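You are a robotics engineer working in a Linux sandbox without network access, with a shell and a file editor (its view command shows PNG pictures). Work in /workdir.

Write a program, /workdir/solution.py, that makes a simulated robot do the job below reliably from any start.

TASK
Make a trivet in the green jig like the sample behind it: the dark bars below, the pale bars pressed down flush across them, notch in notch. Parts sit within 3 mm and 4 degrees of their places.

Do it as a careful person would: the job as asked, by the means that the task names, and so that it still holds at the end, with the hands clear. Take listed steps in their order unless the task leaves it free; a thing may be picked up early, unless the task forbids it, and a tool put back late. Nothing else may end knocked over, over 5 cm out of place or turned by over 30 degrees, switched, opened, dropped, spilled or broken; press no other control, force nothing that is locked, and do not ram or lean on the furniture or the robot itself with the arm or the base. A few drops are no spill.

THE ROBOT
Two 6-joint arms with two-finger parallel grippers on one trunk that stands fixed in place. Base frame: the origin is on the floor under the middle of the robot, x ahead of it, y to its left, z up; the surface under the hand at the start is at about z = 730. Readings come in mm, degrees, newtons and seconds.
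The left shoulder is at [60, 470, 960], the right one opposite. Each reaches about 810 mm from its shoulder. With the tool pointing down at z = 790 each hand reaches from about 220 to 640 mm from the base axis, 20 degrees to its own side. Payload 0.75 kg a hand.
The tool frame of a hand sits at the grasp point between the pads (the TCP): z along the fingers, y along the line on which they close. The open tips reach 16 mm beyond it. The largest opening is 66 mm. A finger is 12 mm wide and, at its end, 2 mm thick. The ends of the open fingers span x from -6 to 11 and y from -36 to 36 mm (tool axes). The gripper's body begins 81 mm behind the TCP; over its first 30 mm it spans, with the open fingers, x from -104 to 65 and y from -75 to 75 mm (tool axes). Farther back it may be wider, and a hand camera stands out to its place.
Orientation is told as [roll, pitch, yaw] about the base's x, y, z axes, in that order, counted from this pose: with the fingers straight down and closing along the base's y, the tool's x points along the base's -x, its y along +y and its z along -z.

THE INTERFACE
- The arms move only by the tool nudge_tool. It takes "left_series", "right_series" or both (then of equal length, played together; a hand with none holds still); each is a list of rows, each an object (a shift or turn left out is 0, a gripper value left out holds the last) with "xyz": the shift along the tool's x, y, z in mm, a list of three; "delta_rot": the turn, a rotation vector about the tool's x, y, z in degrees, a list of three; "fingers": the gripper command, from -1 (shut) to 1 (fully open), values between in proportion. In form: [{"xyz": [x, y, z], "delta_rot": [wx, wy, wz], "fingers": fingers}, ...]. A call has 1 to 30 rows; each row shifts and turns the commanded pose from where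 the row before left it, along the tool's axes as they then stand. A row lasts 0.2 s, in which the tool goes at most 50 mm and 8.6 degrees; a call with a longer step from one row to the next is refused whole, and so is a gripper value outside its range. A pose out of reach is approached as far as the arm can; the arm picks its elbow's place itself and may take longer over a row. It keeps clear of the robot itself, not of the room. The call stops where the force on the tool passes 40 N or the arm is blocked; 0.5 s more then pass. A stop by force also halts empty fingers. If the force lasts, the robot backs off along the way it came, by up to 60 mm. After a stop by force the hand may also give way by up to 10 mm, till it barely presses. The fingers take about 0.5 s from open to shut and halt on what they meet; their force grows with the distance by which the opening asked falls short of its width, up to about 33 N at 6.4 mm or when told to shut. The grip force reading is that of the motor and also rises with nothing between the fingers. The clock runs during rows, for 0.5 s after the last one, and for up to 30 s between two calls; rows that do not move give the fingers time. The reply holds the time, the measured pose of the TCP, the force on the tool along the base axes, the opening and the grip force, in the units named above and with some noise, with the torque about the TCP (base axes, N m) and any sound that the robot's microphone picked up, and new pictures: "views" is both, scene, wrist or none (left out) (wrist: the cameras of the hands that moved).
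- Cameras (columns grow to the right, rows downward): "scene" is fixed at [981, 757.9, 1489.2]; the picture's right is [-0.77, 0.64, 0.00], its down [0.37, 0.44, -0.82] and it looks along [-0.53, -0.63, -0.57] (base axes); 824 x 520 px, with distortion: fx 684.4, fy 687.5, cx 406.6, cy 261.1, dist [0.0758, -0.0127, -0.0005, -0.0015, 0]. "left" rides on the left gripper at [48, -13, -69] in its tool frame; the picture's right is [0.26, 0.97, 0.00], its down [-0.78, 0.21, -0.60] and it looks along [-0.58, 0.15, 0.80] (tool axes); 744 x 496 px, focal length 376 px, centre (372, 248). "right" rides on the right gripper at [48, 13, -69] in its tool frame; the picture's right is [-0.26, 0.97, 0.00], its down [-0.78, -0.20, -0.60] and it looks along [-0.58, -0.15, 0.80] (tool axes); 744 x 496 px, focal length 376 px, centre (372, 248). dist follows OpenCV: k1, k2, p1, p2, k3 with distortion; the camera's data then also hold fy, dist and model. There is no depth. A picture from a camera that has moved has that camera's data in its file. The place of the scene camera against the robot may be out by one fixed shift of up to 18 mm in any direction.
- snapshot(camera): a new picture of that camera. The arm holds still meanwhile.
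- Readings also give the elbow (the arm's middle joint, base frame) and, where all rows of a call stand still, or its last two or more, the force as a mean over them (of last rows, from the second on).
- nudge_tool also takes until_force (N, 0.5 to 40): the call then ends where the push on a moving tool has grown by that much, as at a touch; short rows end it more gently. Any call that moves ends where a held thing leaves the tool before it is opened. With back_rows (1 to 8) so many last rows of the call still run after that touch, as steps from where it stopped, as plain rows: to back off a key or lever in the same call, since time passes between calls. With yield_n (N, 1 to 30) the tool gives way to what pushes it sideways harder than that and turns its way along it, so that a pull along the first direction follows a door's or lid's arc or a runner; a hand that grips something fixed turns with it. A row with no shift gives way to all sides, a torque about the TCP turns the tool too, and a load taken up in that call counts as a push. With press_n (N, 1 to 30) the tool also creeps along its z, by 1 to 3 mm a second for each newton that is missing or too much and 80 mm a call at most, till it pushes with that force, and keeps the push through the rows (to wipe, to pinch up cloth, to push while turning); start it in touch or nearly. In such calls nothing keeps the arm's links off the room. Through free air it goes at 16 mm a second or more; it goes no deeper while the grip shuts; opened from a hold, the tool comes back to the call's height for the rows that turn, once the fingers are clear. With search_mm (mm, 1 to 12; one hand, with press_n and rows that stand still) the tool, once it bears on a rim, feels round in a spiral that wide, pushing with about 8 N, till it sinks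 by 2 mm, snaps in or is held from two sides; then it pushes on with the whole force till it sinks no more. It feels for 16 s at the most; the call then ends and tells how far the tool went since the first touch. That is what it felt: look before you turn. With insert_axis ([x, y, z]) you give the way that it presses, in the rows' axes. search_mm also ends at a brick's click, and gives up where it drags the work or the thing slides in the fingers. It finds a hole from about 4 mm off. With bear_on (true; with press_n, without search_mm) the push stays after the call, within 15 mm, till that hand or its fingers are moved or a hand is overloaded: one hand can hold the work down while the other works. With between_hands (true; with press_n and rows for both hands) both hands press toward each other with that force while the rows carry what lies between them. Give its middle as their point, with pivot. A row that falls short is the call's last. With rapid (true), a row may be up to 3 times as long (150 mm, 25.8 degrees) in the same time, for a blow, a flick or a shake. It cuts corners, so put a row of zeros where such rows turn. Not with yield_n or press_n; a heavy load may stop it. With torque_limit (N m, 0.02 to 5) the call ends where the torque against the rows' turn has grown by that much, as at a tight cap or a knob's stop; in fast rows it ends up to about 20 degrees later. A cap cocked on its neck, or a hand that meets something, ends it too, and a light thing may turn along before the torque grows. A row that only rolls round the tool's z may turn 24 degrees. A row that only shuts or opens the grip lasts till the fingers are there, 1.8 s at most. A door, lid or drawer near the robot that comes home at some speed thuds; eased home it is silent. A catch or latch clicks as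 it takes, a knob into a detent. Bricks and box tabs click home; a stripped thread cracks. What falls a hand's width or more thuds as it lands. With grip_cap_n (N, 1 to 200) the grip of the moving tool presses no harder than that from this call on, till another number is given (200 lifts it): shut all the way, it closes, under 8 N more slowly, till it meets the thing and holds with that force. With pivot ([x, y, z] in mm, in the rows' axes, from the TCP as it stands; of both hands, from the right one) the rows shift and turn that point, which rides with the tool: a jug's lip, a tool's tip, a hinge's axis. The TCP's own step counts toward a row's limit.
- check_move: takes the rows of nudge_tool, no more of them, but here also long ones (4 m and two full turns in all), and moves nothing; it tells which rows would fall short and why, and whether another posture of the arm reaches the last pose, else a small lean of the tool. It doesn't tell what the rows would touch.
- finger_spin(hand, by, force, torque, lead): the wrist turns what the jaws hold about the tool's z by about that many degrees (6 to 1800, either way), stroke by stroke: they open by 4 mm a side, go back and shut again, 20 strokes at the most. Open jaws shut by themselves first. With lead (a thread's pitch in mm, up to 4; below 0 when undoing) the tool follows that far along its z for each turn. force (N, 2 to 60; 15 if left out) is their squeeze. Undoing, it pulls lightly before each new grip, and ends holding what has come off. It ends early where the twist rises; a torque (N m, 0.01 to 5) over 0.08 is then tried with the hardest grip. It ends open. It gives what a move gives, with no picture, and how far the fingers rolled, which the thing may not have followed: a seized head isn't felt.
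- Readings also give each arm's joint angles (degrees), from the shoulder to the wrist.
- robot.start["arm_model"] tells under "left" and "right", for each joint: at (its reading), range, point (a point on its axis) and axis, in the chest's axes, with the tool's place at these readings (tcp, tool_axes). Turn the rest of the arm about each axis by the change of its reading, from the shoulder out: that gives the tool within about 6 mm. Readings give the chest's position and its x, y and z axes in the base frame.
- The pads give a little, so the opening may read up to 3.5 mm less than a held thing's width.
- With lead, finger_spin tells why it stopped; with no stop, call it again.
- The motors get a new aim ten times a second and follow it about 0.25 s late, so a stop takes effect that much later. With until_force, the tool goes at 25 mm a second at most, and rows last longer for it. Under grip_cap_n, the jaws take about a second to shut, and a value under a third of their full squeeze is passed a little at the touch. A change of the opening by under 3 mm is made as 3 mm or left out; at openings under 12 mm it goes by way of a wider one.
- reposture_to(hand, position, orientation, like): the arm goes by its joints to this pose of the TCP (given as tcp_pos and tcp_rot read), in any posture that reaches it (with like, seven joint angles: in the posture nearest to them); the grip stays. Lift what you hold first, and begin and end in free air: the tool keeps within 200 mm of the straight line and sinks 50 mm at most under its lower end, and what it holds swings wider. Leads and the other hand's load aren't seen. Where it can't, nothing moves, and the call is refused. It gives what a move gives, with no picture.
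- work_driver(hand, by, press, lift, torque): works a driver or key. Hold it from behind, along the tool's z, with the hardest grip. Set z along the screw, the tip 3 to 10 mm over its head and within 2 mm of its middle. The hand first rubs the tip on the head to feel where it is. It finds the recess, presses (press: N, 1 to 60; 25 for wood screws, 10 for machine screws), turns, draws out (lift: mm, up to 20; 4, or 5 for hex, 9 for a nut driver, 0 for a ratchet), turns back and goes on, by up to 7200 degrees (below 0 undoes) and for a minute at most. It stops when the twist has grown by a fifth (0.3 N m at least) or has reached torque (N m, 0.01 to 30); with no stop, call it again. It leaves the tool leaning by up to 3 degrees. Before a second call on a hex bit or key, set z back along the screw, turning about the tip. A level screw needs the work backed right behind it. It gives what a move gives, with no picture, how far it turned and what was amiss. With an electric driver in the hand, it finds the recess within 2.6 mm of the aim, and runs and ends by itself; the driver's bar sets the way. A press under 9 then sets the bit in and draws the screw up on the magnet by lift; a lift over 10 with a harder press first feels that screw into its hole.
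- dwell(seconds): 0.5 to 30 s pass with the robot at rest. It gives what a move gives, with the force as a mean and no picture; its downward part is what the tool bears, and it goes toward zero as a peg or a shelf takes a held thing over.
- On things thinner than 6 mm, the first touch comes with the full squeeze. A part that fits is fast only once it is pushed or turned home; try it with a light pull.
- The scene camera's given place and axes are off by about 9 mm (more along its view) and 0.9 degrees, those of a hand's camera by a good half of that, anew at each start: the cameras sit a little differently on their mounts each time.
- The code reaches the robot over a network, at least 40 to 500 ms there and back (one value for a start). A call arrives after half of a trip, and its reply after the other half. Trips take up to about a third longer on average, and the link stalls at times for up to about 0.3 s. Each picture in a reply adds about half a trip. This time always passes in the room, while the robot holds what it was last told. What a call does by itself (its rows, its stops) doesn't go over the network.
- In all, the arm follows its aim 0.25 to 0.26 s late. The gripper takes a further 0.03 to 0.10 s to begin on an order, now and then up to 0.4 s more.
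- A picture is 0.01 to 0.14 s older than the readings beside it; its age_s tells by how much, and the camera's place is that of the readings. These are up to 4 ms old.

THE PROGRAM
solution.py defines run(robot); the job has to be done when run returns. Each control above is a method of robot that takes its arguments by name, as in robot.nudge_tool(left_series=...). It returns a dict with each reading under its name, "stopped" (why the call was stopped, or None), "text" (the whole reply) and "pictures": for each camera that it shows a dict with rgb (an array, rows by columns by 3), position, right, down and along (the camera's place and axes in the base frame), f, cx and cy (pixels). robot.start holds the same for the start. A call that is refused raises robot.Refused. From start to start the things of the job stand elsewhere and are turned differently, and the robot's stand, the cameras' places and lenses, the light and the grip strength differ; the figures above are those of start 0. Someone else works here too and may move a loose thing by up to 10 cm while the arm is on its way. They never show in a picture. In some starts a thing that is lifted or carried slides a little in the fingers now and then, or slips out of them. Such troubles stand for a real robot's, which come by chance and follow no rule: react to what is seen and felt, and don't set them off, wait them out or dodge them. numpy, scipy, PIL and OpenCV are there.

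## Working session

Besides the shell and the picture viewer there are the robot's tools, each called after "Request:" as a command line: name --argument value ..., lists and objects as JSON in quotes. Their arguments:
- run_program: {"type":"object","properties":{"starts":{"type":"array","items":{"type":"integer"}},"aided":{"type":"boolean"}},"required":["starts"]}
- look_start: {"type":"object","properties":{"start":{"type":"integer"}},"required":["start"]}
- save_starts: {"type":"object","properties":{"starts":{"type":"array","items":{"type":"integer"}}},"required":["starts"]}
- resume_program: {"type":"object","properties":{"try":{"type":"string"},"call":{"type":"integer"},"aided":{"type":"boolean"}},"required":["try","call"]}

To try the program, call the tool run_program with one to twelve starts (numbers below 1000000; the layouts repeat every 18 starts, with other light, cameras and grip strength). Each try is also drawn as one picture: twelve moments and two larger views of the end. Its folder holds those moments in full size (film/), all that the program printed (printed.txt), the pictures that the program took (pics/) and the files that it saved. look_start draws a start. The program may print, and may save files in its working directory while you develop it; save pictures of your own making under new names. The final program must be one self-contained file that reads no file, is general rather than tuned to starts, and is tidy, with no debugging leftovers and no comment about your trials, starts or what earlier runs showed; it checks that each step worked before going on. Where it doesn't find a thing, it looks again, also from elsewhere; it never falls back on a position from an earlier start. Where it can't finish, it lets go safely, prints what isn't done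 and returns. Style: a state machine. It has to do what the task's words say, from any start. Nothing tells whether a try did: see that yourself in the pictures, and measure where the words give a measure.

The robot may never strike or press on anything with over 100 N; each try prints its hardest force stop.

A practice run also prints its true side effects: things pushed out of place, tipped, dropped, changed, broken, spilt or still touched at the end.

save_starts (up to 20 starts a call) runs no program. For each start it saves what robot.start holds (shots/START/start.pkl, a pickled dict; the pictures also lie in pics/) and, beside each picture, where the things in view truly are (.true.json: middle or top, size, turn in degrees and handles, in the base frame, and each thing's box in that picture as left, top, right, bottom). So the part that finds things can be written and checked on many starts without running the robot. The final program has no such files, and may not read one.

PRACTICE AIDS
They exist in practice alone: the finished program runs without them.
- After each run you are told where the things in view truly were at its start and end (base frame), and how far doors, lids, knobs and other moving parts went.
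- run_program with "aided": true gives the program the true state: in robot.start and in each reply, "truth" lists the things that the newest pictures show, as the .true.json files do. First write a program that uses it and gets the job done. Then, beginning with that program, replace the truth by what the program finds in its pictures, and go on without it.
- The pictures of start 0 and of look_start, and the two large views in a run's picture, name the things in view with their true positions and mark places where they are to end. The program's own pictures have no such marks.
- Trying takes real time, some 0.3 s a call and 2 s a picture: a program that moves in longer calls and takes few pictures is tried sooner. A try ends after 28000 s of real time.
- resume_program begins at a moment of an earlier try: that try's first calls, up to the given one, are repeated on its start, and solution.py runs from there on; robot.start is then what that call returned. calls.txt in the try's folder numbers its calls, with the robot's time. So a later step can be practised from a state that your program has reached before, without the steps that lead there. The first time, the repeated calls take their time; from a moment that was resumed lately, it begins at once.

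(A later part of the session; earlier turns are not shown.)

```bash
cd /workdir; cat src/e_arm.py src/f_world.py
```

```text
# ---------------------------------------------------------------- arms

class Chain:
    """The kinematics of one arm, as its readings count."""

    JOINTS = [0, 1, 3, 4, 5, 6]

    def __init__(self, start, side):
        model, chest = start["arm_model"][side], np.array(start["chest position"]).round()
        self.home = np.array(model["at"])[self.JOINTS] * DEG
        self.limits = np.array(model["range"])[self.JOINTS] * DEG
        self.points = np.array(model["point"])[self.JOINTS] + chest
        axes = np.array(model["axis"])[self.JOINTS]
        self.axes = axes / np.linalg.norm(axes, axis=1)[:, None]
        self.tool = pose(Rotation.from_matrix(np.array(model["tool_axes"]).T).as_matrix(), model["tcp"] + chest)
        self.shoulder = self.points[1]

    def solve(self, joints):
        """The tool's pose, the Jacobian at the TCP and a point on each joint's axis."""
        rotation, shift, axes, points = np.eye(3), np.zeros(3), [], []
        for axis, point, angle in zip(self.axes, self.points, joints - self.home):
            axes.append(rotation @ axis)
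            points.append(rotation @ point + shift)
            rotation = rotation @ turn(axis * angle)
            shift = points[-1] - rotation @ point
        tool, axes, points = pose(rotation, shift) @ self.tool, np.array(axes), np.array(points)
        return tool, np.vstack([np.cross(axes, tool[:3, 3] - points).T, axes.T]), points

    def forward(self, joints):
        return self.solve(joints)[0]

    def guess(self, tool):
        """Joint angles near those of the elbow-up posture for this pose; None beyond the arm's length."""
        upper, fore = (np.linalg.norm(self.points[b] - self.points[a]) for a, b in ((1, 2), (2, 4)))

        def angles(wrist):
            x, y, z = wrist - self.shoulder
            span = np.linalg.norm([x, y, z])
            bend = np.arccos(np.clip((span ** 2 - upper ** 2 - fore ** 2) / (2 * upper * fore), -1, 1))
            return np.array([np.arctan2(y, x) * self.axes[0, 2], np.arccos(z / span) - bend / 2, bend])

        wrist = tool[:3, 3] - np.linalg.norm(self.tool[:3, 3] - self.points[4]) * tool[:3, 2]
        if np.linalg.norm(wrist - self.shoulder) > upper + fore - 1:
            return None
        joints = np.r_[self.home[:3] + angles(wrist) - angles(self.points[4]), 0, np.pi / 2, 0]
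        joints[4] = np.pi - joints[1] - joints[2]
        level = self.forward(joints)
        x, y, _ = level[:3, :3].T @ tool[:3, 0]
        joints[5] = np.arctan2(y, x) * np.sign(self.axes[5] @ self.tool[:3, 2])
        return joints

    def backward(self, tool, joints=None):
        """Joint angles for this pose, or None."""
        joints = self.guess(tool) if joints is None else joints
        for _ in range(0 if joints is None else 25):
            now, jacobian, _ = self.solve(joints)
            step = np.linalg.lstsq(jacobian, twist_between(now, tool), rcond=None)[0]
            largest = np.abs(step).max()
            joints = joints + step / max(1.0, largest / 0.3)
            if largest < 1e-5:
                joints[5] = (joints[5] + np.pi) % (2 * np.pi) - np.pi
                return joints
        return None

    def slack(self, joints):
        """The least angle left to a joint's end, a stretched elbow or a straight wrist."""
        if joints is None:
            return -np.inf
        return min((joints - self.limits[:, 0]).min(), (self.limits[:, 1] - joints).min(),
                   (joints[2] - 20 * DEG) / 2, joints[4] - 12 * DEG)


class Stopped(Exception):
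    """A move ended early."""


class Arm:
    """One arm: where its tool truly is, and moves that allow for its soft, sticking joints."""

    WOBBLE = spread(1.1, 0.2)
    FRICTION = np.array([0.13, 1.1, 0.25, 0.15, 0.15, 0.15]) * DEG
    WRIST = np.arange(6) >= 3
    STIFFNESS = np.array([43, 265, 227, 10, 37, 10]) * 1000.0

    def __init__(self, world, side):
        start, belief = world.robot.start, world.belief
        self.world, self.side = world, side
        self.chain = Chain(start, side)
        self.offsets = belief.add(Numbers(6), np.array([1, 1, 1, 3, 3, 3]) * DEG)
        self.sag = belief.add(Numbers(6), np.array([0, 0.5, 0.7, 0.7, 0.7, 0]) * DEG)
        self.wobble = belief.add(Numbers(6), self.WOBBLE)
        self.joints = self.chain.home
        self.read(start)
        mount = inverse(self.chain.forward(self.joints)) @ told_pose(start["pictures"][side])
        self.camera = belief.add(Body(mount, arm=self), spread(4.5, 0.4))
        self.aim, self.view = self.joints.copy(), None
        self.droop = np.array([0, 0.7, 0, 0, 0.2, 0]) * DEG
        self.outward = 1 if side == "left" else -1

    def read(self, reply):
        before = self.joints
        told = pose(Rotation.from_euler("xyz", reply[self.side + "_tcp_rot"], degrees=True).as_matrix()
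                    @ np.diag([-1.0, 1.0, -1.0]), reply[self.side + "_tcp_pos"])
        coarse = np.array(reply[self.side + "_joint angles"])[Chain.JOINTS] * DEG
        tool, jacobian, _ = self.chain.solve(coarse)
        noise = spread(0.12, 0.07)
        system = np.vstack([jacobian / noise[:, None], np.eye(6) / (0.035 * DEG)])
        step = np.linalg.lstsq(system, np.r_[twist_between(tool, told) / noise, np.zeros(6)], rcond=None)[0]
        self.joints = coarse + np.clip(step, -0.1 * DEG, 0.1 * DEG)
        self.opening = reply[self.side + "_grip_width"]
        keep = 0.97 * np.exp(-np.linalg.norm(self.joints - before) / (30 * DEG))
        self.wobble.value = self.wobble.value * keep
        self.world.belief.loosen(self.wobble, self.WOBBLE * np.sqrt(1 - keep ** 2), keep)

    # Where the tool is.

    def load(self, joints):
        """Each joint's lever to the hand's weight, as a share of half a metre."""
        tool, jacobian, _ = self.chain.solve(joints)
        return -(lever(-110 * tool[:3, 2]) @ jacobian)[2] / 500

    def bent(self, joints):
        return self.offsets.value + self.sag.value * self.load(joints)

    def tool_at(self, joints):
        tool = self.chain.forward(joints + self.bent(joints))
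        return nudged(raised(tool, self.world.stand.value[0]), self.wobble.value)

    @property
    def tool(self):
        return self.tool_at(self.joints)

    def joints_for(self, tool):
        """The readings at which the tool truly has this pose, or None."""
        joints = self.chain.backward(raised(nudged(tool, -self.wobble.value), -self.world.stand.value[0]))
        return None if joints is None else joints - self.bent(joints - self.offsets.value)

    def motion(self, point, size):
        """The tool's twist about `point` per error of the believed quantities."""
        tool, jacobian, _ = self.chain.solve(self.joints + self.offsets.value)
        result = np.zeros((6, size))
        result[:, self.offsets.slot] = jacobian
        result[:, self.sag.slot] = jacobian * self.load(self.joints)
        result[:, self.wobble.slot] = np.eye(6)
        result[2, self.world.stand.slot] = 1
        return lever(point - tool[:3, 3]) @ result

    def extremes(self):
        """The corners of the hand and the ends of what it holds, in the tool frame."""
        return np.vstack([HAND_CORNERS] + [carry(bar.value, bar.ends) for bar in self.world.bars if bar.arm is self])

    def fingers(self, part):
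        return [(FINGER_SOLIDS[sign][part], self.tool @ pose(place=(0, sign * self.opening / 2, 0)))
                for sign in (-1, 1)]

    def bulk(self):
        """Rough shapes of the palm and the links, which hide things from other cameras."""
        points = self.chain.solve(self.joints + self.offsets.value)[2]
        shapes = [(PALM_SOLID, self.tool)]
        for a, b in ((points[1], points[2]), (points[2], points[4])):
            rotation = Rotation.align_vectors([b - a], [[0, 0, 1]])[0].as_matrix()
            shapes.append((LINK_SOLID, pose(rotation, a)))
        return shapes

    # Moves.

    def send(self, path, opening=None, rest=1, look=False):
        """Commands the joint angles in `path`, a row each, and rests; with `look` it then takes a picture."""
        rows, last = [], self.chain.forward(self.aim)
        for joints in path:
            tool = self.chain.forward(joints)
            step = inverse(last) @ tool
            rows.append({"xyz": step[:3, 3].tolist(), "delta_rot": (turn_vector(step[:3, :3]) / DEG).tolist()})
            last = tool
        rows += [{"xyz": [0, 0, 0]} for _ in range(rest)]
        if opening is not None:
            rows[0]["fingers"] = float(2 * opening / FULL_OPENING - 1)
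        for first in range(0, len(rows), 30):
            options = {"views": "wrist"} if look and first + 30 >= len(rows) else {}
            options[self.side + "_series"] = rows[first:first + 30]
            try:
                reply = self.world.robot.nudge_tool(**options)
            except self.world.robot.Refused as refusal:
                raise Stopped(refusal)
            self.world.read(reply)
            if reply["stopped"] or "out of reach" in reply["text"]:
                self.aim = self.joints.copy()
                raise Stopped(reply["stopped"] or "out of reach")
            self.aim = [self.aim, *path[:first + 30]][-1]
        if look:
            self.view = View(self.side, reply["pictures"][self.side])

    def path_to(self, aim, pace):
        """Rows from the present aim to a new one that neither dip below the two nor cut into the chest."""
        aim = np.clip(aim, self.chain.limits[:, 0] + 0.3 * DEG, self.chain.limits[:, 1] - 0.3 * DEG)
        aim[2] = max(aim[2], 16 * DEG)
        points = self.extremes()
        first, last = (carry(self.chain.forward(joints), points) for joints in (self.aim, aim))
        room = min(chest_room(first), chest_room(last), 25)
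        rates = np.array([self.chain.solve(self.aim + share * (aim - self.aim))[1] @ (aim - self.aim)
                          for share in np.linspace(0, 1, 5)])
        count = int(max(np.linalg.norm(rates[:, :3], axis=1).max() / pace,
                        np.linalg.norm(rates[:, 3:], axis=1).max() / (7 * DEG), 0.01) + 0.999)
        path = []
        for share in np.arange(1, count + 1) / count:
            joints = self.aim + share * (aim - self.aim)
            tool, jacobian, _ = self.chain.solve(joints)
            passing = carry(tool, points)
            dip = max((1 - share) * first[:, 2].min() + share * last[:, 2].min() - passing[:, 2].min(), 0)
            inside = max(room - chest_room(passing + [0, 0, dip]), 0)
            joints[1] += (dip + inside) / jacobian[2, 1]
            path.append(joints)
        return path

    def drive(self, joints, still=False, pace=34, learn=True, **options):
        """One move to these readings. Joints marked `still` keep their present aim."""
        start = self.joints
        aim = np.where(still, self.aim, joints - self.droop + np.sign(joints - start) * self.FRICTION)
        self.send(self.path_to(aim, pace), **options)
        if learn:
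            slid = np.abs(self.joints - start) > 0.12 * DEG
            self.droop += np.where(still, 0, np.where(slid, 0.85, 0.5 * ~self.WRIST)) * (self.joints - joints)

    def reading_for(self, tool):
        joints = self.joints_for(tool)
        if joints is None:
            raise Stopped("out of reach")
        return joints

    def move(self, tool, **options):
        self.drive(self.reading_for(tool), **options)

    def reaching(self, joints, point, place, free):
        """Changes the `free` joints so that as many coordinates of the tool's `point` are those of `place`."""
        joints, count = joints.copy(), len(free)
        for _ in range(4):
            tool = self.tool_at(joints)
            jacobian = lever(tool[:3, :3] @ point) @ self.chain.solve(joints)[1]
            joints[free] += np.linalg.solve(jacobian[:count, free], (place - carry(tool, point))[:count])
        return joints

    def hover(self, goal, point, height, **options):
        """Brings `point` of the tool to `height` over where it is at `goal`, with the wrist set for the goal."""
        joints = self.reading_for(goal)
        still = self.WRIST & (np.abs(joints - self.joints) < 0.3 * DEG)
        joints = np.where(still, self.joints, joints)
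        self.drive(self.reaching(joints, point, carry(raised(goal, height), point), [0, 1, 2]), still, **options)

    def creep(self, point, place, **options):
        """A fine move of `point` by the big joints. The shoulder sticks, so it is spared small steps."""
        joints = self.reaching(self.joints, point, place, [0, 1, 2])
        if -DEG < joints[1] - self.joints[1] < 0.2 * DEG:
            joints = self.reaching(self.joints, point, place, [0, 2])
        self.drive(joints, np.abs(joints - self.joints) < 0.025 * DEG, pace=10, **options)

    def push(self, joints, point, force):
        """Aims so far beyond these readings that `point` bears down with this force."""
        tool, jacobian, _ = self.chain.solve(joints + self.offsets.value)
        jacobian = lever(tool[:3, :3] @ point) @ jacobian
        bend = -force * jacobian[2] / self.STIFFNESS
        aim = joints - self.droop + bend + np.clip(bend, -self.FRICTION, self.FRICTION)
        self.send(self.path_to(aim, 8))

    def grip(self, opening):
        self.send([], opening=opening, rest=2)


def chest_room(points):
    """How far the nearest of these points is from the slab that carries the arms."""
    return np.maximum(points[:, 0] - CHEST_FRONT, points[:, 2] - CHEST_TOP).min()


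# ---------------------------------------------------------------- the world as seen

class World:
    """The arms, cameras, jig and bars, kept up to date by matching their outlines to pictures."""

    def __init__(self, robot):
        self.robot = robot
        self.belief = Belief()
        self.stand = self.belief.add(Numbers(1), [5.0])
        self.arms = {side: Arm(self, side) for side in SIDES}
        self.cameras = {side: arm.camera for side, arm in self.arms.items()}
        self.cameras["scene"] = self.belief.add(Body(told_pose(robot.start["pictures"]["scene"])), spread(16, 0.8))
        self.jig = self.belief.add(Body(np.eye(4), (plate_solid(), holders_solid())), np.zeros(6))
        self.sample = self.belief.add(Body(np.eye(4), (SAMPLE_SOLID,)), np.zeros(6))
        self.sample_strength = 0.0
        self.table_points = []
        self.bars = [self.belief.add(Bar(material, length), np.zeros(6))
                     for material in (DARK, PALE) for length in LANE_LENGTHS]

    def read(self, reply):
        for arm in self.arms.values():
            arm.read(reply)

    def overview(self):
        return View("scene", self.robot.snapshot(camera="scene")["pictures"]["scene"])

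    def put(self, body, frame, deviations, arm=None):
        """Forgets where a body was and takes it to be about at `frame`."""
        body.value, body.arm, body.known = frame, arm, True
        self.belief.loosen(body, deviations, keep=0.0)

    def robot_parts(self, view):
        parts = []
        for side, arm in self.arms.items():
            parts += [(solid, frame, arm if side == view.camera else None) for solid, frame in arm.fingers(0)]
            parts += [(solid, frame, None) for solid, frame in arm.fingers(1) + arm.bulk() * (side != view.camera)]
        return parts

    def pin(self, view):
        """Notes where the camera and the arms are, so that the picture still serves after they have moved."""
        view.pinned = self.eye(view), [(solid, frame, None) for solid, frame, _ in self.robot_parts(view)]

    def eye(self, view):
        return view.pinned[0] if view.pinned else self.cameras[view.camera].pose

    def things(self, view):
        """Everything known as (solid, pose in the camera), and what carries each of them."""
        listed = [(solid, body.pose, body) for body in [self.jig, self.sample] + self.bars if body.known
                  for solid in body.solids]
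        listed += view.pinned[1] if view.pinned else self.robot_parts(view)
        eye = inverse(self.eye(view))
        return [(solid, eye @ frame) for solid, frame, _ in listed], [owner for _, _, owner in listed]

    def outline(self, view, owners=None, materials=None, spacing=5.0):
        """The expected outline of these owners, each point's owner and its pixels per believed error."""
        things, carriers = self.things(view)
        chosen = [number for number, carrier in enumerate(carriers)
                  if carrier is not None and (owners is None or carrier in owners)
                  and (materials is None or things[number][0].material in materials)]
        outline = Outline(view, things, chosen or [0], spacing)
        frame, size = self.eye(view), len(self.belief.covariance)
        own = 0 if view.pinned else self.cameras[view.camera].motion(frame[:3, 3], size)
        local = outline.sensitivity(frame)
        jacobian = np.zeros((len(local), size))
        for number in np.unique(outline.owner):
            rows = outline.owner == number
            jacobian[rows] = local[rows] @ (carriers[number].motion(frame[:3, 3], size) - own)
        return outline, np.array(carriers, object)[outline.owner], jacobian

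    def absorb(self, views, owners=None, materials=None, widest=30):
        """Corrects the belief by these pictures, with an edge search that narrows from pass to pass."""
        prior = self.belief.covariance
        unit = np.eye(len(prior))
        total, doubt, limit = np.zeros(len(prior)), prior, widest
        for _ in range(9):
            parts = []
            for view in views:
                outline, _, jacobian = self.outline(view, owners, materials)
                reach = np.clip(3 * np.sqrt(np.abs((jacobian @ doubt * jacobian).sum(1))), 3, max(limit, 3))
                parts.append((jacobian, reach, *outline.seek(reach)))
            jacobian, reach, offset, quality = (np.concatenate(part) for part in zip(*parts))
            if not quality.any():
                return
            change = np.zeros(len(prior))
            for tightness in 0.75 ** np.arange(6):
                scale = np.maximum(0.6, reach / 3 * tightness)
                weight = quality / (1 + ((offset - jacobian @ change) / scale) ** 2) / (2 * scale) ** 2
                information = jacobian.T @ (jacobian * weight[:, None])
                posterior = np.linalg.solve(unit + prior @ information, prior)
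                change = posterior @ (jacobian.T @ (weight * (offset + jacobian @ total))) - total
            self.belief.correct(change)
            total += change
            if reach.max() <= 3 and np.abs(jacobian @ change).max() < 0.7:
                break
            limit = 0.65 * reach.max()
        self.belief.covariance = (posterior + posterior.T) / 2

    def agreement(self, views, body):
        """The share of a body's expected outline that meets an edge in these pictures."""
        met = []
        for view in views:
            outline, owners, _ = self.outline(view, [body], spacing=2.5)
            offset, quality = outline.seek(3)
            met += list(((quality > 0) & (np.abs(offset) < outline.tolerance))[owners == body])
        return sum(met) / (len(met) + 5)

    def refit(self, views, bar, guesses, needed, enough, margin=0.0):
        """Fits the bar from each (pose, added doubt) till one agrees well enough; keeps the best, if good as needed.

        With a margin, a later guess has to be better by that much, and the other things in view are fitted too."""
        before, best, fitted = self.belief.saved(), 0.0, None
        for frame, deviations in guesses:
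            bar.value = frame
            self.belief.loosen(bar, deviations)
            self.absorb(views, None if margin else [bar])
            agreement = self.agreement(views, bar)
            if agreement > best + margin:
                best, fitted = agreement, self.belief.saved()
            self.belief.restore(before)
            if best > enough:
                break
        if best <= needed:
            return 0.0
        self.belief.restore(fitted)
        return best

    def follow(self, view, bar, widths):
        """Takes in a picture of a bar that may have shifted, allowing it each of these widths of doubt in turn."""
        return self.refit([view], bar, [(bar.value, deviations) for deviations in widths], 0.4, 0.85, 0.08)
```

```bash
cd /workdir; cat src/g_search.py src/h_plans.py
```

```text
# ---------------------------------------------------------------- finding things

class Plan:
    """A picture laid onto the table, as cells seen from above."""

    CELL = 2.0
    XS, YS = np.arange(100, 940, CELL), np.arange(-620, 620, CELL)

    def __init__(self, world, view):
        self.view, self.eye = view, inverse(world.eye(view))
        self.things = world.things(view)[0]

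    def spots(self, height, stride=1):
        cells = np.stack(np.broadcast_arrays(self.XS[::stride, None], self.YS[::stride], TABLE_Z + height), -1)
        points = carry(self.eye, cells)
        return points[..., :2] / np.maximum(points[..., 2:], 1.0)

    def share(self, material, height):
        spots = self.spots(height)
        return likeness(self.view.colours(spots))[..., material] * self.view.shows(spots)

    def expected(self, height):
        """The material that each cell would show if there were only the known things."""
        spots = self.spots(height, 2)
        shown = self.view.shows(spots)
        materials = np.full(shown.shape, HIDDEN)
        materials[shown] = cast_rays(spots[shown], self.things)[0]
        return np.kron(materials, np.ones((2, 2), int))

    def place(self, row, column):
        return np.array([self.XS[0], self.YS[0]]) + self.CELL * np.array([row, column])

    def rectangles(self, maps, scorer, step):
        """Turns the maps through half a turn and lists (score, place, yaw, kind) at the scores' peaks."""
        rows, columns = np.nonzero(cv2.blur(maps[0], (5, 5)) > 0.4)
        found = []
        for yaw in np.arange(0, np.pi, step) if len(rows) else ():
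            axes = turn([0, 0, yaw])[:2, :2]
            turned = np.c_[rows, columns] @ axes
            low, high = turned.min(0) - 20, turned.max(0) + 20
            back = np.c_[axes, axes @ low][::-1][:, [1, 0, 2]]
            size = tuple(int(n) for n in (high - low)[::-1])
            warped = [cv2.warpAffine(m, back, size, flags=cv2.INTER_LINEAR | cv2.WARP_INVERSE_MAP) for m in maps]
            for kind, score in scorer(*warped):
                for row, column in np.argwhere((score > 0.3) & (score == cv2.dilate(score, np.ones((7, 7))))):
                    found.append((score[row, column], self.place(*axes @ (low + [row, column])), yaw, kind))
        return sorted(found, key=lambda item: -item[0])

    def mean_over(self, cells, length, width, along=0.0, across=0.0):
        size = [int(extent / self.CELL / 2) * 2 + 1 for extent in (width, length)]
        mean = cv2.blur(cells, size, borderType=cv2.BORDER_CONSTANT)
        return np.roll(mean, (-round(along / self.CELL), -round(across / self.CELL)), (0, 1))

    def plates(self):
        def scorer(green):
            inner = self.mean_over(green, *2 * PLATE_HALF)
            yield None, inner - 2 * np.maximum(1.6 * self.mean_over(green, *2.53 * PLATE_HALF) - inner, 0)

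        return self.rectangles([self.share(GREEN, PLATE_HEIGHT - 3).astype(np.float32)], scorer, 3 * DEG)

    def bars(self, material, lengths, floor=0.0):
        """Strips of the material as long as a bar, with both ends in view; above the table they may cross others."""
        expected = self.expected(floor + 9)
        ground = np.isin(expected, (TABLE, GREEN, WHITE, DARK, PALE) if floor else (TABLE, GREEN, WHITE))
        seen, unexplained = (cv2.erode(cells.astype(np.float32), np.ones((3, 3)))
                             for cells in (ground, ground & (expected != material)))
        share = sum(self.share(material, floor + height) for height in (3, 9, 15)).astype(np.float32) / 3

        def scorer(fresh, wood, seen):
            for length in lengths:
                core = self.mean_over(wood, length - 6, 10)
                core -= 2 * np.maximum(0.4 - self.mean_over(fresh, length - 6, 10), 0)
                tips = np.minimum(*(self.mean_over(wood, 14, 10, sign * (length / 2 - 9)) for sign in (-1, 1)))
                ends = np.maximum(*(self.mean_over(1 - seen + fresh, 10, 10, sign * (length / 2 + 9))
                                    for sign in (-1, 1)))
                flanks = sum(self.mean_over(fresh, length, 6, 0, sign * 15) for sign in (-1, 1)) / 2
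                yield length, core + 0.3 * (tips - 1) - 0.3 * ends - 0.5 * flanks

        return self.rectangles([share * unexplained, share * seen, seen], scorer, 2.5 * DEG)

    def lattice(self):
        """The place where dark and pale wood are most mixed, and how strongly."""
        dark, pale = (self.share(material, BAR_HEIGHT - 3) for material in (DARK, PALE))
        dark, pale = (self.mean_over(a * (1 - b), 40, 40) for a, b in ((dark, pale), (pale, dark)))
        mixed = self.mean_over(self.mean_over(np.sqrt(np.abs(dark * pale)), 150, 150), 80, 80)
        return self.place(*np.unravel_index(mixed.argmax(), mixed.shape)), mixed.max()


def find_jig(world, view):
    """Fits the jig to the likeliest green rectangle, both ways round, and keeps the better fit."""
    belief, fits = world.belief, []
    before = belief.saved()
    for _, place, yaw, _ in Plan(world, view).plates()[:1]:
        for angle in (yaw, yaw + np.pi / 2):
            frame = flat_pose(*place, TABLE_Z + PLATE_HEIGHT, (angle + np.pi / 2) % np.pi - np.pi / 2)
            world.put(world.jig, frame, spread([60, 60, 0], [0, 0, 4]))
            world.absorb([view], [world.jig], [GREEN], 30)
            world.absorb([view], [world.jig])
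            fits.append((world.agreement([view], world.jig), belief.saved()))
            belief.restore(before)
    agreement, fitted = max(fits, key=lambda fit: fit[0], default=(0, before))
    world.jig.known = agreement > 0.55
    belief.restore(fitted if world.jig.known else before)
    return world.jig.known


def find_sample(world, view):
    """Places the sample trivet, whose bars are not to be taken for loose ones."""
    place, strength = Plan(world, view).lattice()
    if strength > max(0.15, world.sample_strength):
        world.sample_strength = strength
        world.put(world.sample, flat_pose(*place, TABLE_Z), np.zeros(6))


def wood_at_ends(world, view, bar):
    """How much of a bar's wood shows just inside and just beyond each of its ends; NaN where that is hidden."""
    things = world.things(view)[0]
    frame = inverse(world.eye(view)) @ bar.pose
    shares = np.full((2, 2), np.nan)
    for end, beyond in itertools.product((0, 1), (0, 1)):
        offsets = np.arange(4, 20, 2.5) if beyond else -np.arange(2, 12, 1.5)
        points = carry(frame, block((2 * end - 1) * (bar.length / 2 + offsets), (-3, 3), (-6, -2)))
        spots = points[:, :2] / np.maximum(points[:, 2:], 1.0)
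        expected = cast_rays(spots, things)[0]
        seen = ~np.isin(expected, (bar.material, BLACK, HIDDEN)) if beyond else expected == bar.material
        spots = spots[seen & view.shows(spots)]
        if len(spots) > 5:
            shares[beyond, end] = likeness(view.colours(spots[None]))[..., bar.material].mean()
    return shares


def find_bars(world, view):
    """Looks in the picture for the bars not seen yet, which lie on the table the right way up."""
    for material in (DARK, PALE):
        missing = [bar for bar in world.bars if bar.material == material and not bar.known and bar.last_place is None]
        tried = []
        strips = Plan(world, view).bars(material, {bar.length for bar in missing}) if missing else []
        for score, place, yaw, length in sorted(strips, key=lambda strip: -strip[0] - strip[3] / 1000):
            bar = next((bar for bar in missing if bar.length == length and not bar.known), None)
            taken = any((np.abs(carry(inverse(other.pose), [*place, 0])[:2]) < [other.length / 2, 12]).all()
                        for other in missing if other.known)
            if bar is None or taken or len(tried) > 20 or any(
                    np.linalg.norm(place - other) < 9 and kind == length for other, kind in tried):
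                continue
            tried.append((place, length))
            before = world.belief.saved()
            world.put(bar, flat_pose(*place, TABLE_Z + BAR_HEIGHT / 2, yaw), spread([4, 4, 0], [0, 0, 2]))
            bar.known = not (wood_at_ends(world, view, bar)[1] > 0.85).any()
            if bar.known:
                world.absorb([view], [bar])
                inside, beyond = wood_at_ends(world, view, bar)
                bar.known = world.agreement([view], bar) > 0.65 and (inside > 0.45).all() and (beyond < 0.4).all()
            if bar.known:
                world.table_points += list(carry(bar.pose, bar.ends)[:, :2])
            else:
                world.belief.restore(before)


def ends_fit(world, view, bar):
    """Whether the picture allows that the bar ends where it is believed to."""
    inside, beyond = wood_at_ends(world, view, bar)
    return not ((inside < 0.25).any() or (beyond > 0.7).any())


def stray_strips(world, view):
    """(bar, pose) for the likeliest place of each missing bar, be it on the table, the jig or other bars."""
    plan, found = Plan(world, view), []
    for bar in (bar for bar in world.bars if not bar.known):
        options = [(0.5, None)]
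        for floor in (0, PLATE_HEIGHT, PLATE_HEIGHT + BAR_HEIGHT):
            for score, place, yaw, _ in plan.bars(bar.material, [bar.length], floor)[:20]:
                frame = flat_pose(*place, TABLE_Z + floor + BAR_HEIGHT / 2, yaw)
                line = carry(frame, np.linspace(*bar.ends, 30)) - [0, 0, BAR_HEIGHT / 2]
                if floor == 0 or distances(line, boxes(world)).min() < 8:
                    options.append((score, frame))
        found.append((bar, max(options, key=lambda option: option[0])[1]))
    return [(bar, frame) for bar, frame in found if frame is not None]



def fit_stray(world, views, bar, frame):
    """Fits a bar that lies anyhow near `frame` to pinned pictures, first its line, then its roll; tells how well."""
    ray = frame[:3, 3] - world.eye(views[0])[:3, 3]
    guesses = [nudged(frame, np.r_[ray * height / ray[2], 0, 0, 0]) @ pose(turn([0, pitch * DEG, 0])) @ rolled(roll)
               for height in (0, 9, -9) for pitch in (0, 8, -8) for roll in (0, np.pi / 2)]
    rolling = np.r_[0, 0, 0, 12 * DEG * frame[:3, 0]][None]
    world.put(bar, frame, spread(4, 4))
    if not world.refit(views, bar, [(guess, rolling) for guess in guesses], 0.3, 0.7):
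        return 0.0
    level = bar.value @ rolled(-np.arctan2(bar.value[2, 1], bar.value[2, 2]))
    world.put(bar, level, spread(2, 1.5))
    guesses = [(level @ rolled(roll * DEG), rolling) for roll in range(0, 360, 30)]
    agreement = world.refit(views, bar, guesses, 0.3, 0.92)
    return agreement * (sum(ends_fit(world, view, bar) for view in views) > len(views) / 2)


# ---------------------------------------------------------------- choosing poses

Stance = namedtuple("Stance", "cost turn")
Transfer = namedtuple("Transfer", "cost arm bar grip pick place lane spot")
Meeting = namedtuple("Meeting", "cost tool face grip")
Gaze = namedtuple("Gaze", "row tilt")

STEEP, OBLIQUE = Gaze(-0.15, 20 * DEG), Gaze(-0.36, -15 * DEG)
LIFT = 60.0
GRASP_ROOM = 13.0
TILTS = np.array([0, 14, -14, 24, -24, 32, -32, 39]) * DEG
PICK_ROLLS = [(roll * DEG, (roll / 10) ** 2) for roll in (0, 8, -8, 15, -15, 21, -21, 27, -27)]
PLACE_ROLLS = [(roll * DEG, abs(roll) / 2 + 3 * (roll != 0)) for roll in (0, 4, -4, 8, -8, 12, -12, 16, -16)]
LEVEL = [(0.0, 0.0)]
RELAY_COST = 4.0
FINGER_POINTS = np.array([corner + share * (upper - corner) for corner, upper in zip(FINGER[:4], FINGER[4:])
                          for share in (0, 0.08, 0.16, 0.3, 0.5)])
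HAND_BOXES = [(pose(place=middle), np.array(half)) for middle, half in (
    ((14, 0, -111), (44, 76, 30)), ((-67, 0, -125), (37, 24, 28)), ((3, 0, -57), (30, 52, 24)),
    ((48, 0, -69), (22, 35, 21)), ((0, 0, -9), (15, 32, 25)))]
HAND_POINTS = np.vstack([carry(frame, half * block(*[np.linspace(-1, 1, 5)] * 3)) for frame, half in HAND_BOXES])


def hand_axes(yaw, tilt):
    """Fingers down and closing across `yaw`, then swung toward the camera's side by `tilt`."""
    return turn([0, 0, yaw]) @ turn([0, tilt, 0]) @ np.diag([-1.0, 1.0, -1.0])


def vantage(arm, target, heading, distance, gaze):
    """(cost, readings) for a clear view of `target` by the hand's camera, facing as near `heading` as it can."""
    ray = arm.camera.value[:3, :3] @ [0, gaze.row, 1]
    options = []
    for yaw, less in itertools.product(np.arange(0, 360, 20) * DEG, (0, 15 * DEG, 30 * DEG)):
        axes = hand_axes(yaw, gaze.tilt - less * np.sign(gaze.tilt))
        eye = target - distance * axes @ ray / np.linalg.norm(ray)
        tool = pose(axes, eye - axes @ arm.camera.value[:3, 3])
        joints = arm.joints_for(tool)
        if arm.chain.slack(joints) > 6 * DEG and chest_room(carry(tool, HAND_CORNERS)) > 40:
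            options.append((1 - np.cos(yaw - heading) + abs(less - 5 * DEG), joints))
    return min(options, key=lambda option: option[0], default=(np.inf, None))


def seat(world, material, lane):
    """The pose of a bar in its place in the jig."""
    shift = (lane - 2) * PITCH
    if material == DARK:
        return world.jig.pose @ flat_pose(0, shift, BAR_HEIGHT / 2)
    return world.jig.pose @ flat_pose(shift, 0, BAR_HEIGHT / 2, np.pi / 2)


def free_lanes(world, bar):
    return [lane for lane, length in enumerate(LANE_LENGTHS) if length == bar.length
            and not any(other.material == bar.material and other.lane == lane for other in world.bars)]


def misfit(world, bar, lane):
    """How far the worse end of a bar lies beside its place in the jig, and how far above it."""
    ends = carry(inverse(seat(world, bar.material, lane)) @ bar.pose, bar.ends)
    ends = ends[np.argsort(ends[:, 0])] - bar.ends
    return np.abs(ends[:, :2]).max(), ends[:, 2].max()


def grips(bar, face):
    """(cost, tool in the face's frame) for each way to hold the bar between two notches, cheapest first."""
    outer = min(1.5 * PITCH, bar.length / 2 - 8)
    options = []
    for tilt, (offset, cost) in itertools.product(TILTS, ((-PITCH / 2, 0), (PITCH / 2, 0.3), (-outer, 1.5),
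                                                          (outer, 1.8))):
        clear_of_holders = abs(offset) < bar.length / 2 - 20
        depth = 11.0 if bar.material == DARK and is_upright(face) and clear_of_holders else 8.0
        axes = hand_axes(0, tilt)
        corners = FINGER @ axes.T
        corners[:, 2] -= corners[:, 2].min() + depth
        tips, roots = corners[:4], corners[4:]
        at_top = tips + (roots - tips) * np.clip(tips[:, 2:] / (tips[:, 2:] - roots[:, 2:]), 0, 1)
        extent = np.r_[tips[:, 0], at_top[:, 0]]
        place = corners[0] - axes @ FINGER[0] + [offset - (extent.min() + extent.max()) / 2, 0, section(face)[1] / 2]
        options.append((cost + (tilt / ((22 if tilt > 0 else 17) * DEG)) ** 2, pose(axes, place)))
    return sorted(options, key=lambda option: option[0])


def swung(held, angle):
    """A pose in the tool frame after it has pivoted between the pads."""
    pad = pose(place=FINGERTIP - [0, 0, 5])
    return pad @ pose(turn([0, angle, 0])) @ inverse(pad) @ held


def pitch_in_hand(face):
    """The angle by which a face frame, given in the tool frame, is off square to the fingers."""
    return np.arctan2(-face[0, 2], -face[2, 2])


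def boxes(world, skip=None):
    """(pose, half sizes) of the things on the table."""
    listed = [(raised(world.jig.pose, -PLATE_HEIGHT / 2), np.r_[PLATE_HALF, PLATE_HEIGHT / 2])]
    listed += [(world.jig.pose @ flat_pose(sign * (length / 2 - 1), (lane - 2) * PITCH, 0),
                np.array([6.6, 11.5, HOLDER_HEIGHT])) for lane, length in enumerate(LANE_LENGTHS) for sign in (-1, 1)]
    listed += [(bar.pose, np.array([bar.length, BAR_WIDTH, BAR_HEIGHT]) / 2)
               for bar in world.bars if bar.known and bar.arm is None and bar is not skip]
    if world.sample.known:
        listed += [(world.sample.pose @ flat_pose(0, 0, 0, yaw), np.array([125, 85, BAR_HEIGHT]))
                   for yaw in (0, np.pi / 2)]
    return listed


def distances(points, things):
    """Distance from each point to the nearest box."""
    frames, halves = (np.array(part) for part in zip(*things))
    local = (points.reshape(-1, 3) - frames[:, None, :3, 3]) @ frames[:, :3, :3]
    return np.linalg.norm(np.maximum(np.abs(local) - halves[:, None], 0), axis=-1).min(0).reshape(points.shape[:-1])


def finger_room(tool, opening, things):
    points = np.vstack([(FINGER_POINTS + [0, opening / 2, 0]) * [1, sign, 1] for sign in (-1, 1)])
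    return distances(carry(tool, points), things).min()


def strain(arm, tool, things):
    """A price for how near the arm comes to its limits at this pose and above it; infinite beyond them."""
    joints = arm.joints_for(tool)
    slack = arm.chain.slack(joints)
    if slack < DEG:
        return np.inf
    slack = min(slack, arm.chain.slack(arm.joints_for(raised(tool, LIFT))))
    hand = carry(tool, HAND_CORNERS)
    room = min(chest_room(hand), chest_room(carry(arm.chain.forward(joints), HAND_CORNERS)))
    if slack < DEG or room < 6 or hand[:-1, 2].min() < TABLE_Z + 14 or distances(hand[:-1], things).min() < 8:
        return np.inf
    return max(5 - slack / DEG, 0) * 0.7 + max(14 - room, 0) * 0.3 + 0.05 * abs(joints[5])


def stance(arm, frame, grip, rolls, things, opening=None, limit=np.inf):
    """The cheapest turn of a face frame at which the arm can take this grip on it, or None."""
    best = None
    for (roll, cost), flip in itertools.product(rolls, (0, np.pi)):
        if cost >= limit:
            break
        turned = flat_pose(0, 0, 0, flip) @ rolled(roll)
        cost += strain(arm, frame @ turned @ grip, things)
        if opening and cost < limit:
            cost += 3 * max(4 - finger_room(frame @ turned @ grip, opening, things), 0)
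        if cost < limit:
            best, limit = Stance(cost, turned), cost
    return best


def transfer(world, arm, bar, source, lane=None, spot=None, limit=np.inf):
    """The cheapest way for one arm to take a bar from `source` to a lane, to a spot or just up; or None."""
    things, best = boxes(world, bar), None
    target, rolls = (spot, LEVEL) if lane is None else (seat(world, bar.material, lane), PLACE_ROLLS)
    opening = section(source)[0] + GRASP_ROOM
    for cost, grip in grips(bar, source):
        cost += 2 * sum(side == arm.side and np.allclose(grip, failed) for side, failed in bar.failed_grips)
        if target is None:
            in_the_way_of_a_second_hand = max(carry(grip, [20, 0, -100])[0] + 65, 0)
            place = Stance(in_the_way_of_a_second_hand / 10, None)
        else:
            place = stance(arm, target, grip, rolls, things, limit=limit - cost)
        pick = place and stance(arm, face_frame(source), grip, PICK_ROLLS, things, opening, limit - cost - place.cost)
        if pick:
            limit = cost + place.cost + pick.cost
            best = Transfer(limit, arm, bar, grip, pick.turn, place.turn, lane, spot)
    return best


def free_spots(world, bar, arms, height=BAR_HEIGHT):
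    """Face frames on bare table for this bar, those that these arms reach best first."""
    corners = carry(world.jig.pose, block(*np.outer(PLATE_HALF, [-1, 1]), [0]))[:, :2]
    hull = ConvexHull(np.vstack([corners, *world.table_points])).equations
    places = np.stack(np.meshgrid(np.arange(240, 620, 12), np.arange(-336, 337, 12)), -1).reshape(-1, 1, 2)
    shoulders = np.array([arm.chain.shoulder[:2] for arm in arms])
    stretch = np.linalg.norm(places - shoulders, axis=2).max(1)
    things, spots = boxes(world, bar), []
    for yaw in np.arange(0, np.pi, 15 * DEG):
        line = places + np.outer(np.linspace(-0.5, 0.5, 21) * bar.length, [np.cos(yaw), np.sin(yaw)])
        inside = -(line @ hull[:, :2].T + hull[:, 2]).max((1, 2))
        room = distances(np.concatenate([line, np.full((*line.shape[:2], 1), TABLE_Z + 9)], -1), things).min(1)
        cost = np.maximum(stretch, 540) + 4 * np.maximum(42 - room, 0) + 2 * np.maximum(290 - places[:, 0, 0], 0)
        spots += [(cost[i] + 2 * max(10 - inside[i], 0), places[i, 0], yaw)
                  for i in np.flatnonzero((inside > -10) & (room > 27))]
    chosen = []
    for _, place, yaw in sorted(spots, key=lambda spot: spot[0]):
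        if all(np.linalg.norm(place - other) > 30 or abs(np.sin(yaw - angle)) > 0.4 for other, angle in chosen):
            chosen.append((place, yaw))
            yield flat_pose(*place, TABLE_Z + height / 2, yaw)


def relay(world, bar, lane, limit):
    """The cheapest way to lay a bar where the other arm can take it on to its lane, or None."""
    best = None
    for spot in itertools.islice(free_spots(world, bar, world.arms.values()), 14):
        for giver, taker in itertools.permutations(world.arms.values()):
            first = transfer(world, giver, bar, bar.pose, spot=spot, limit=limit - RELAY_COST)
            second = first and transfer(world, taker, bar, spot, lane, limit=limit - RELAY_COST - first.cost)
            if second:
                limit = RELAY_COST + first.cost + second.cost
                best = first._replace(cost=limit)
    return best


def next_transfer(world, material):
    """The cheapest move that brings a loose bar of this material to, or toward, a free lane; or None.

    Bars that lie the wrong way up or on top of something go first."""
    def cost_of(plan):
        return plan.cost if plan else np.inf

    loose = [bar for bar in world.bars if bar.known and bar.lane is None]
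    fallen = [bar for bar in loose if not is_upright(bar.pose) or bar.pose[2, 3] > TABLE_Z + BAR_HEIGHT / 2 + 2]
    best = None
    for bars in (fallen, loose):
        pairs = [(bar, lane) for bar in bars if bar.material == material and is_upright(bar.pose)
                 for lane in free_lanes(world, bar)]
        for (bar, lane), arm in itertools.product(pairs, world.arms.values()):
            best = transfer(world, arm, bar, bar.pose, lane, limit=cost_of(best)) or best
        for bar, lane in pairs:
            if cost_of(best) > RELAY_COST + 1:
                best = relay(world, bar, lane, cost_of(best)) or best
        for bar, arm in itertools.product(() if best else fallen, world.arms.values()):
            best = transfer(world, arm, bar, bar.pose, limit=cost_of(best)) or best
        if best:
            return best
    return None


def resting_place(world, bar, face, planned):
    """(pose of the bar, pose of the tool) for laying a held bar on the table, at the planned spot if possible.

    Where the bar hangs too steeply for the hand to level it, the table is left to do the rest."""
    arm, things, held = bar.arm, boxes(world), bar.value @ face
    spots = [] if planned is None else [planned]
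    spots += itertools.islice(free_spots(world, bar, [arm], section(face)[1]), 60)
    pitch, best, limit = pitch_in_hand(held), None, np.inf
    for share, (rank, spot) in itertools.product((0, 0.3, 0.6, 1), enumerate(spots)):
        cost = 0.04 * rank + share * abs(pitch) / (5 * DEG) + 8 * (spot is not planned)
        grip = inverse(swung(held, -share * pitch))
        place = stance(arm, spot, grip, LEVEL, things, section(face)[0] + GRASP_ROOM, limit - cost)
        if place:
            best, limit = (spot @ place.turn @ inverse(face), spot @ place.turn @ grip), cost + place.cost
    if best is None:
        raise Stopped("there is no room to lay the bar down")
    return best


def meeting(world, bar, face, taker):
    """The cheapest way to pass a held bar to the other hand a quarter turn nearer to upright, or None."""
    giver, things, best = bar.arm, boxes(world), None
    for quarter, flip in itertools.product((np.pi / 2, -np.pi / 2), (0, np.pi)):
        new_face = face @ rolled(quarter) @ flat_pose(0, 0, 0, flip)
        for price, grip in grips(bar, new_face) if new_face[2, 2] > face[2, 2] + 0.5 else ():
            apart = bar.value @ new_face @ grip
            room = min(distances(carry(frame, HAND_POINTS), HAND_BOXES).min() for frame in (apart, inverse(apart)))
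            price += 0.3 * max(35 - room, 0)
            for x, yaw in itertools.product((380, 440), np.arange(0, 360, 30) * DEG):
                tool = flat_pose(x, 0, TABLE_Z + 160, yaw) @ rolled(-quarter / 2) @ inverse(bar.value @ face)
                leaning = min(-arm.outward * frame[1, 2] for arm, frame in ((giver, tool), (taker, tool @ apart)))
                cost = price + 1 - leaning
                if room > 12 and leaning > 0.4 and (best is None or cost < best.cost):
                    cost += strain(giver, tool, things) + strain(taker, tool @ apart, things)
                    cost += strain(taker, backed(tool @ apart, 80), things)
                    if cost < (best.cost if best else np.inf):
                        best = Meeting(cost, tool, new_face, grip)
    return best


def pressing_pose(world, place, first):
    """(arm, tool, point of its shut fingertips) for pressing on a place with the least lean, or None."""
    things, options = boxes(world), []
    tips = np.vstack([FINGER[:4], FINGER[:4] * [1, -1, 1]])
    for arm, lean in itertools.product(world.arms.values(), np.array([0, 10, 18, 25, 31, 37, 43]) * DEG):
        outward = np.arctan2(*(place - arm.chain.shoulder)[1::-1])
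        for yaw, price in ((yaw_of(-arm.tool), 0.0), (outward, 0.5)):
            axes = hand_axes(outward, -lean) @ turn([0, 0, outward - yaw])
            heights = tips @ axes[2]
            point = tips[heights < heights.min() + 0.5].mean(0)
            tool = pose(axes, place - axes @ point)
            cost = price + (lean / (20 * DEG)) ** 2 + 2.5 * (arm is not first) + strain(arm, tool, things)
            options.append((cost, (arm, tool, point)))
    cost, best = min(options, key=lambda option: option[0])
    return best if np.isfinite(cost) else None
```

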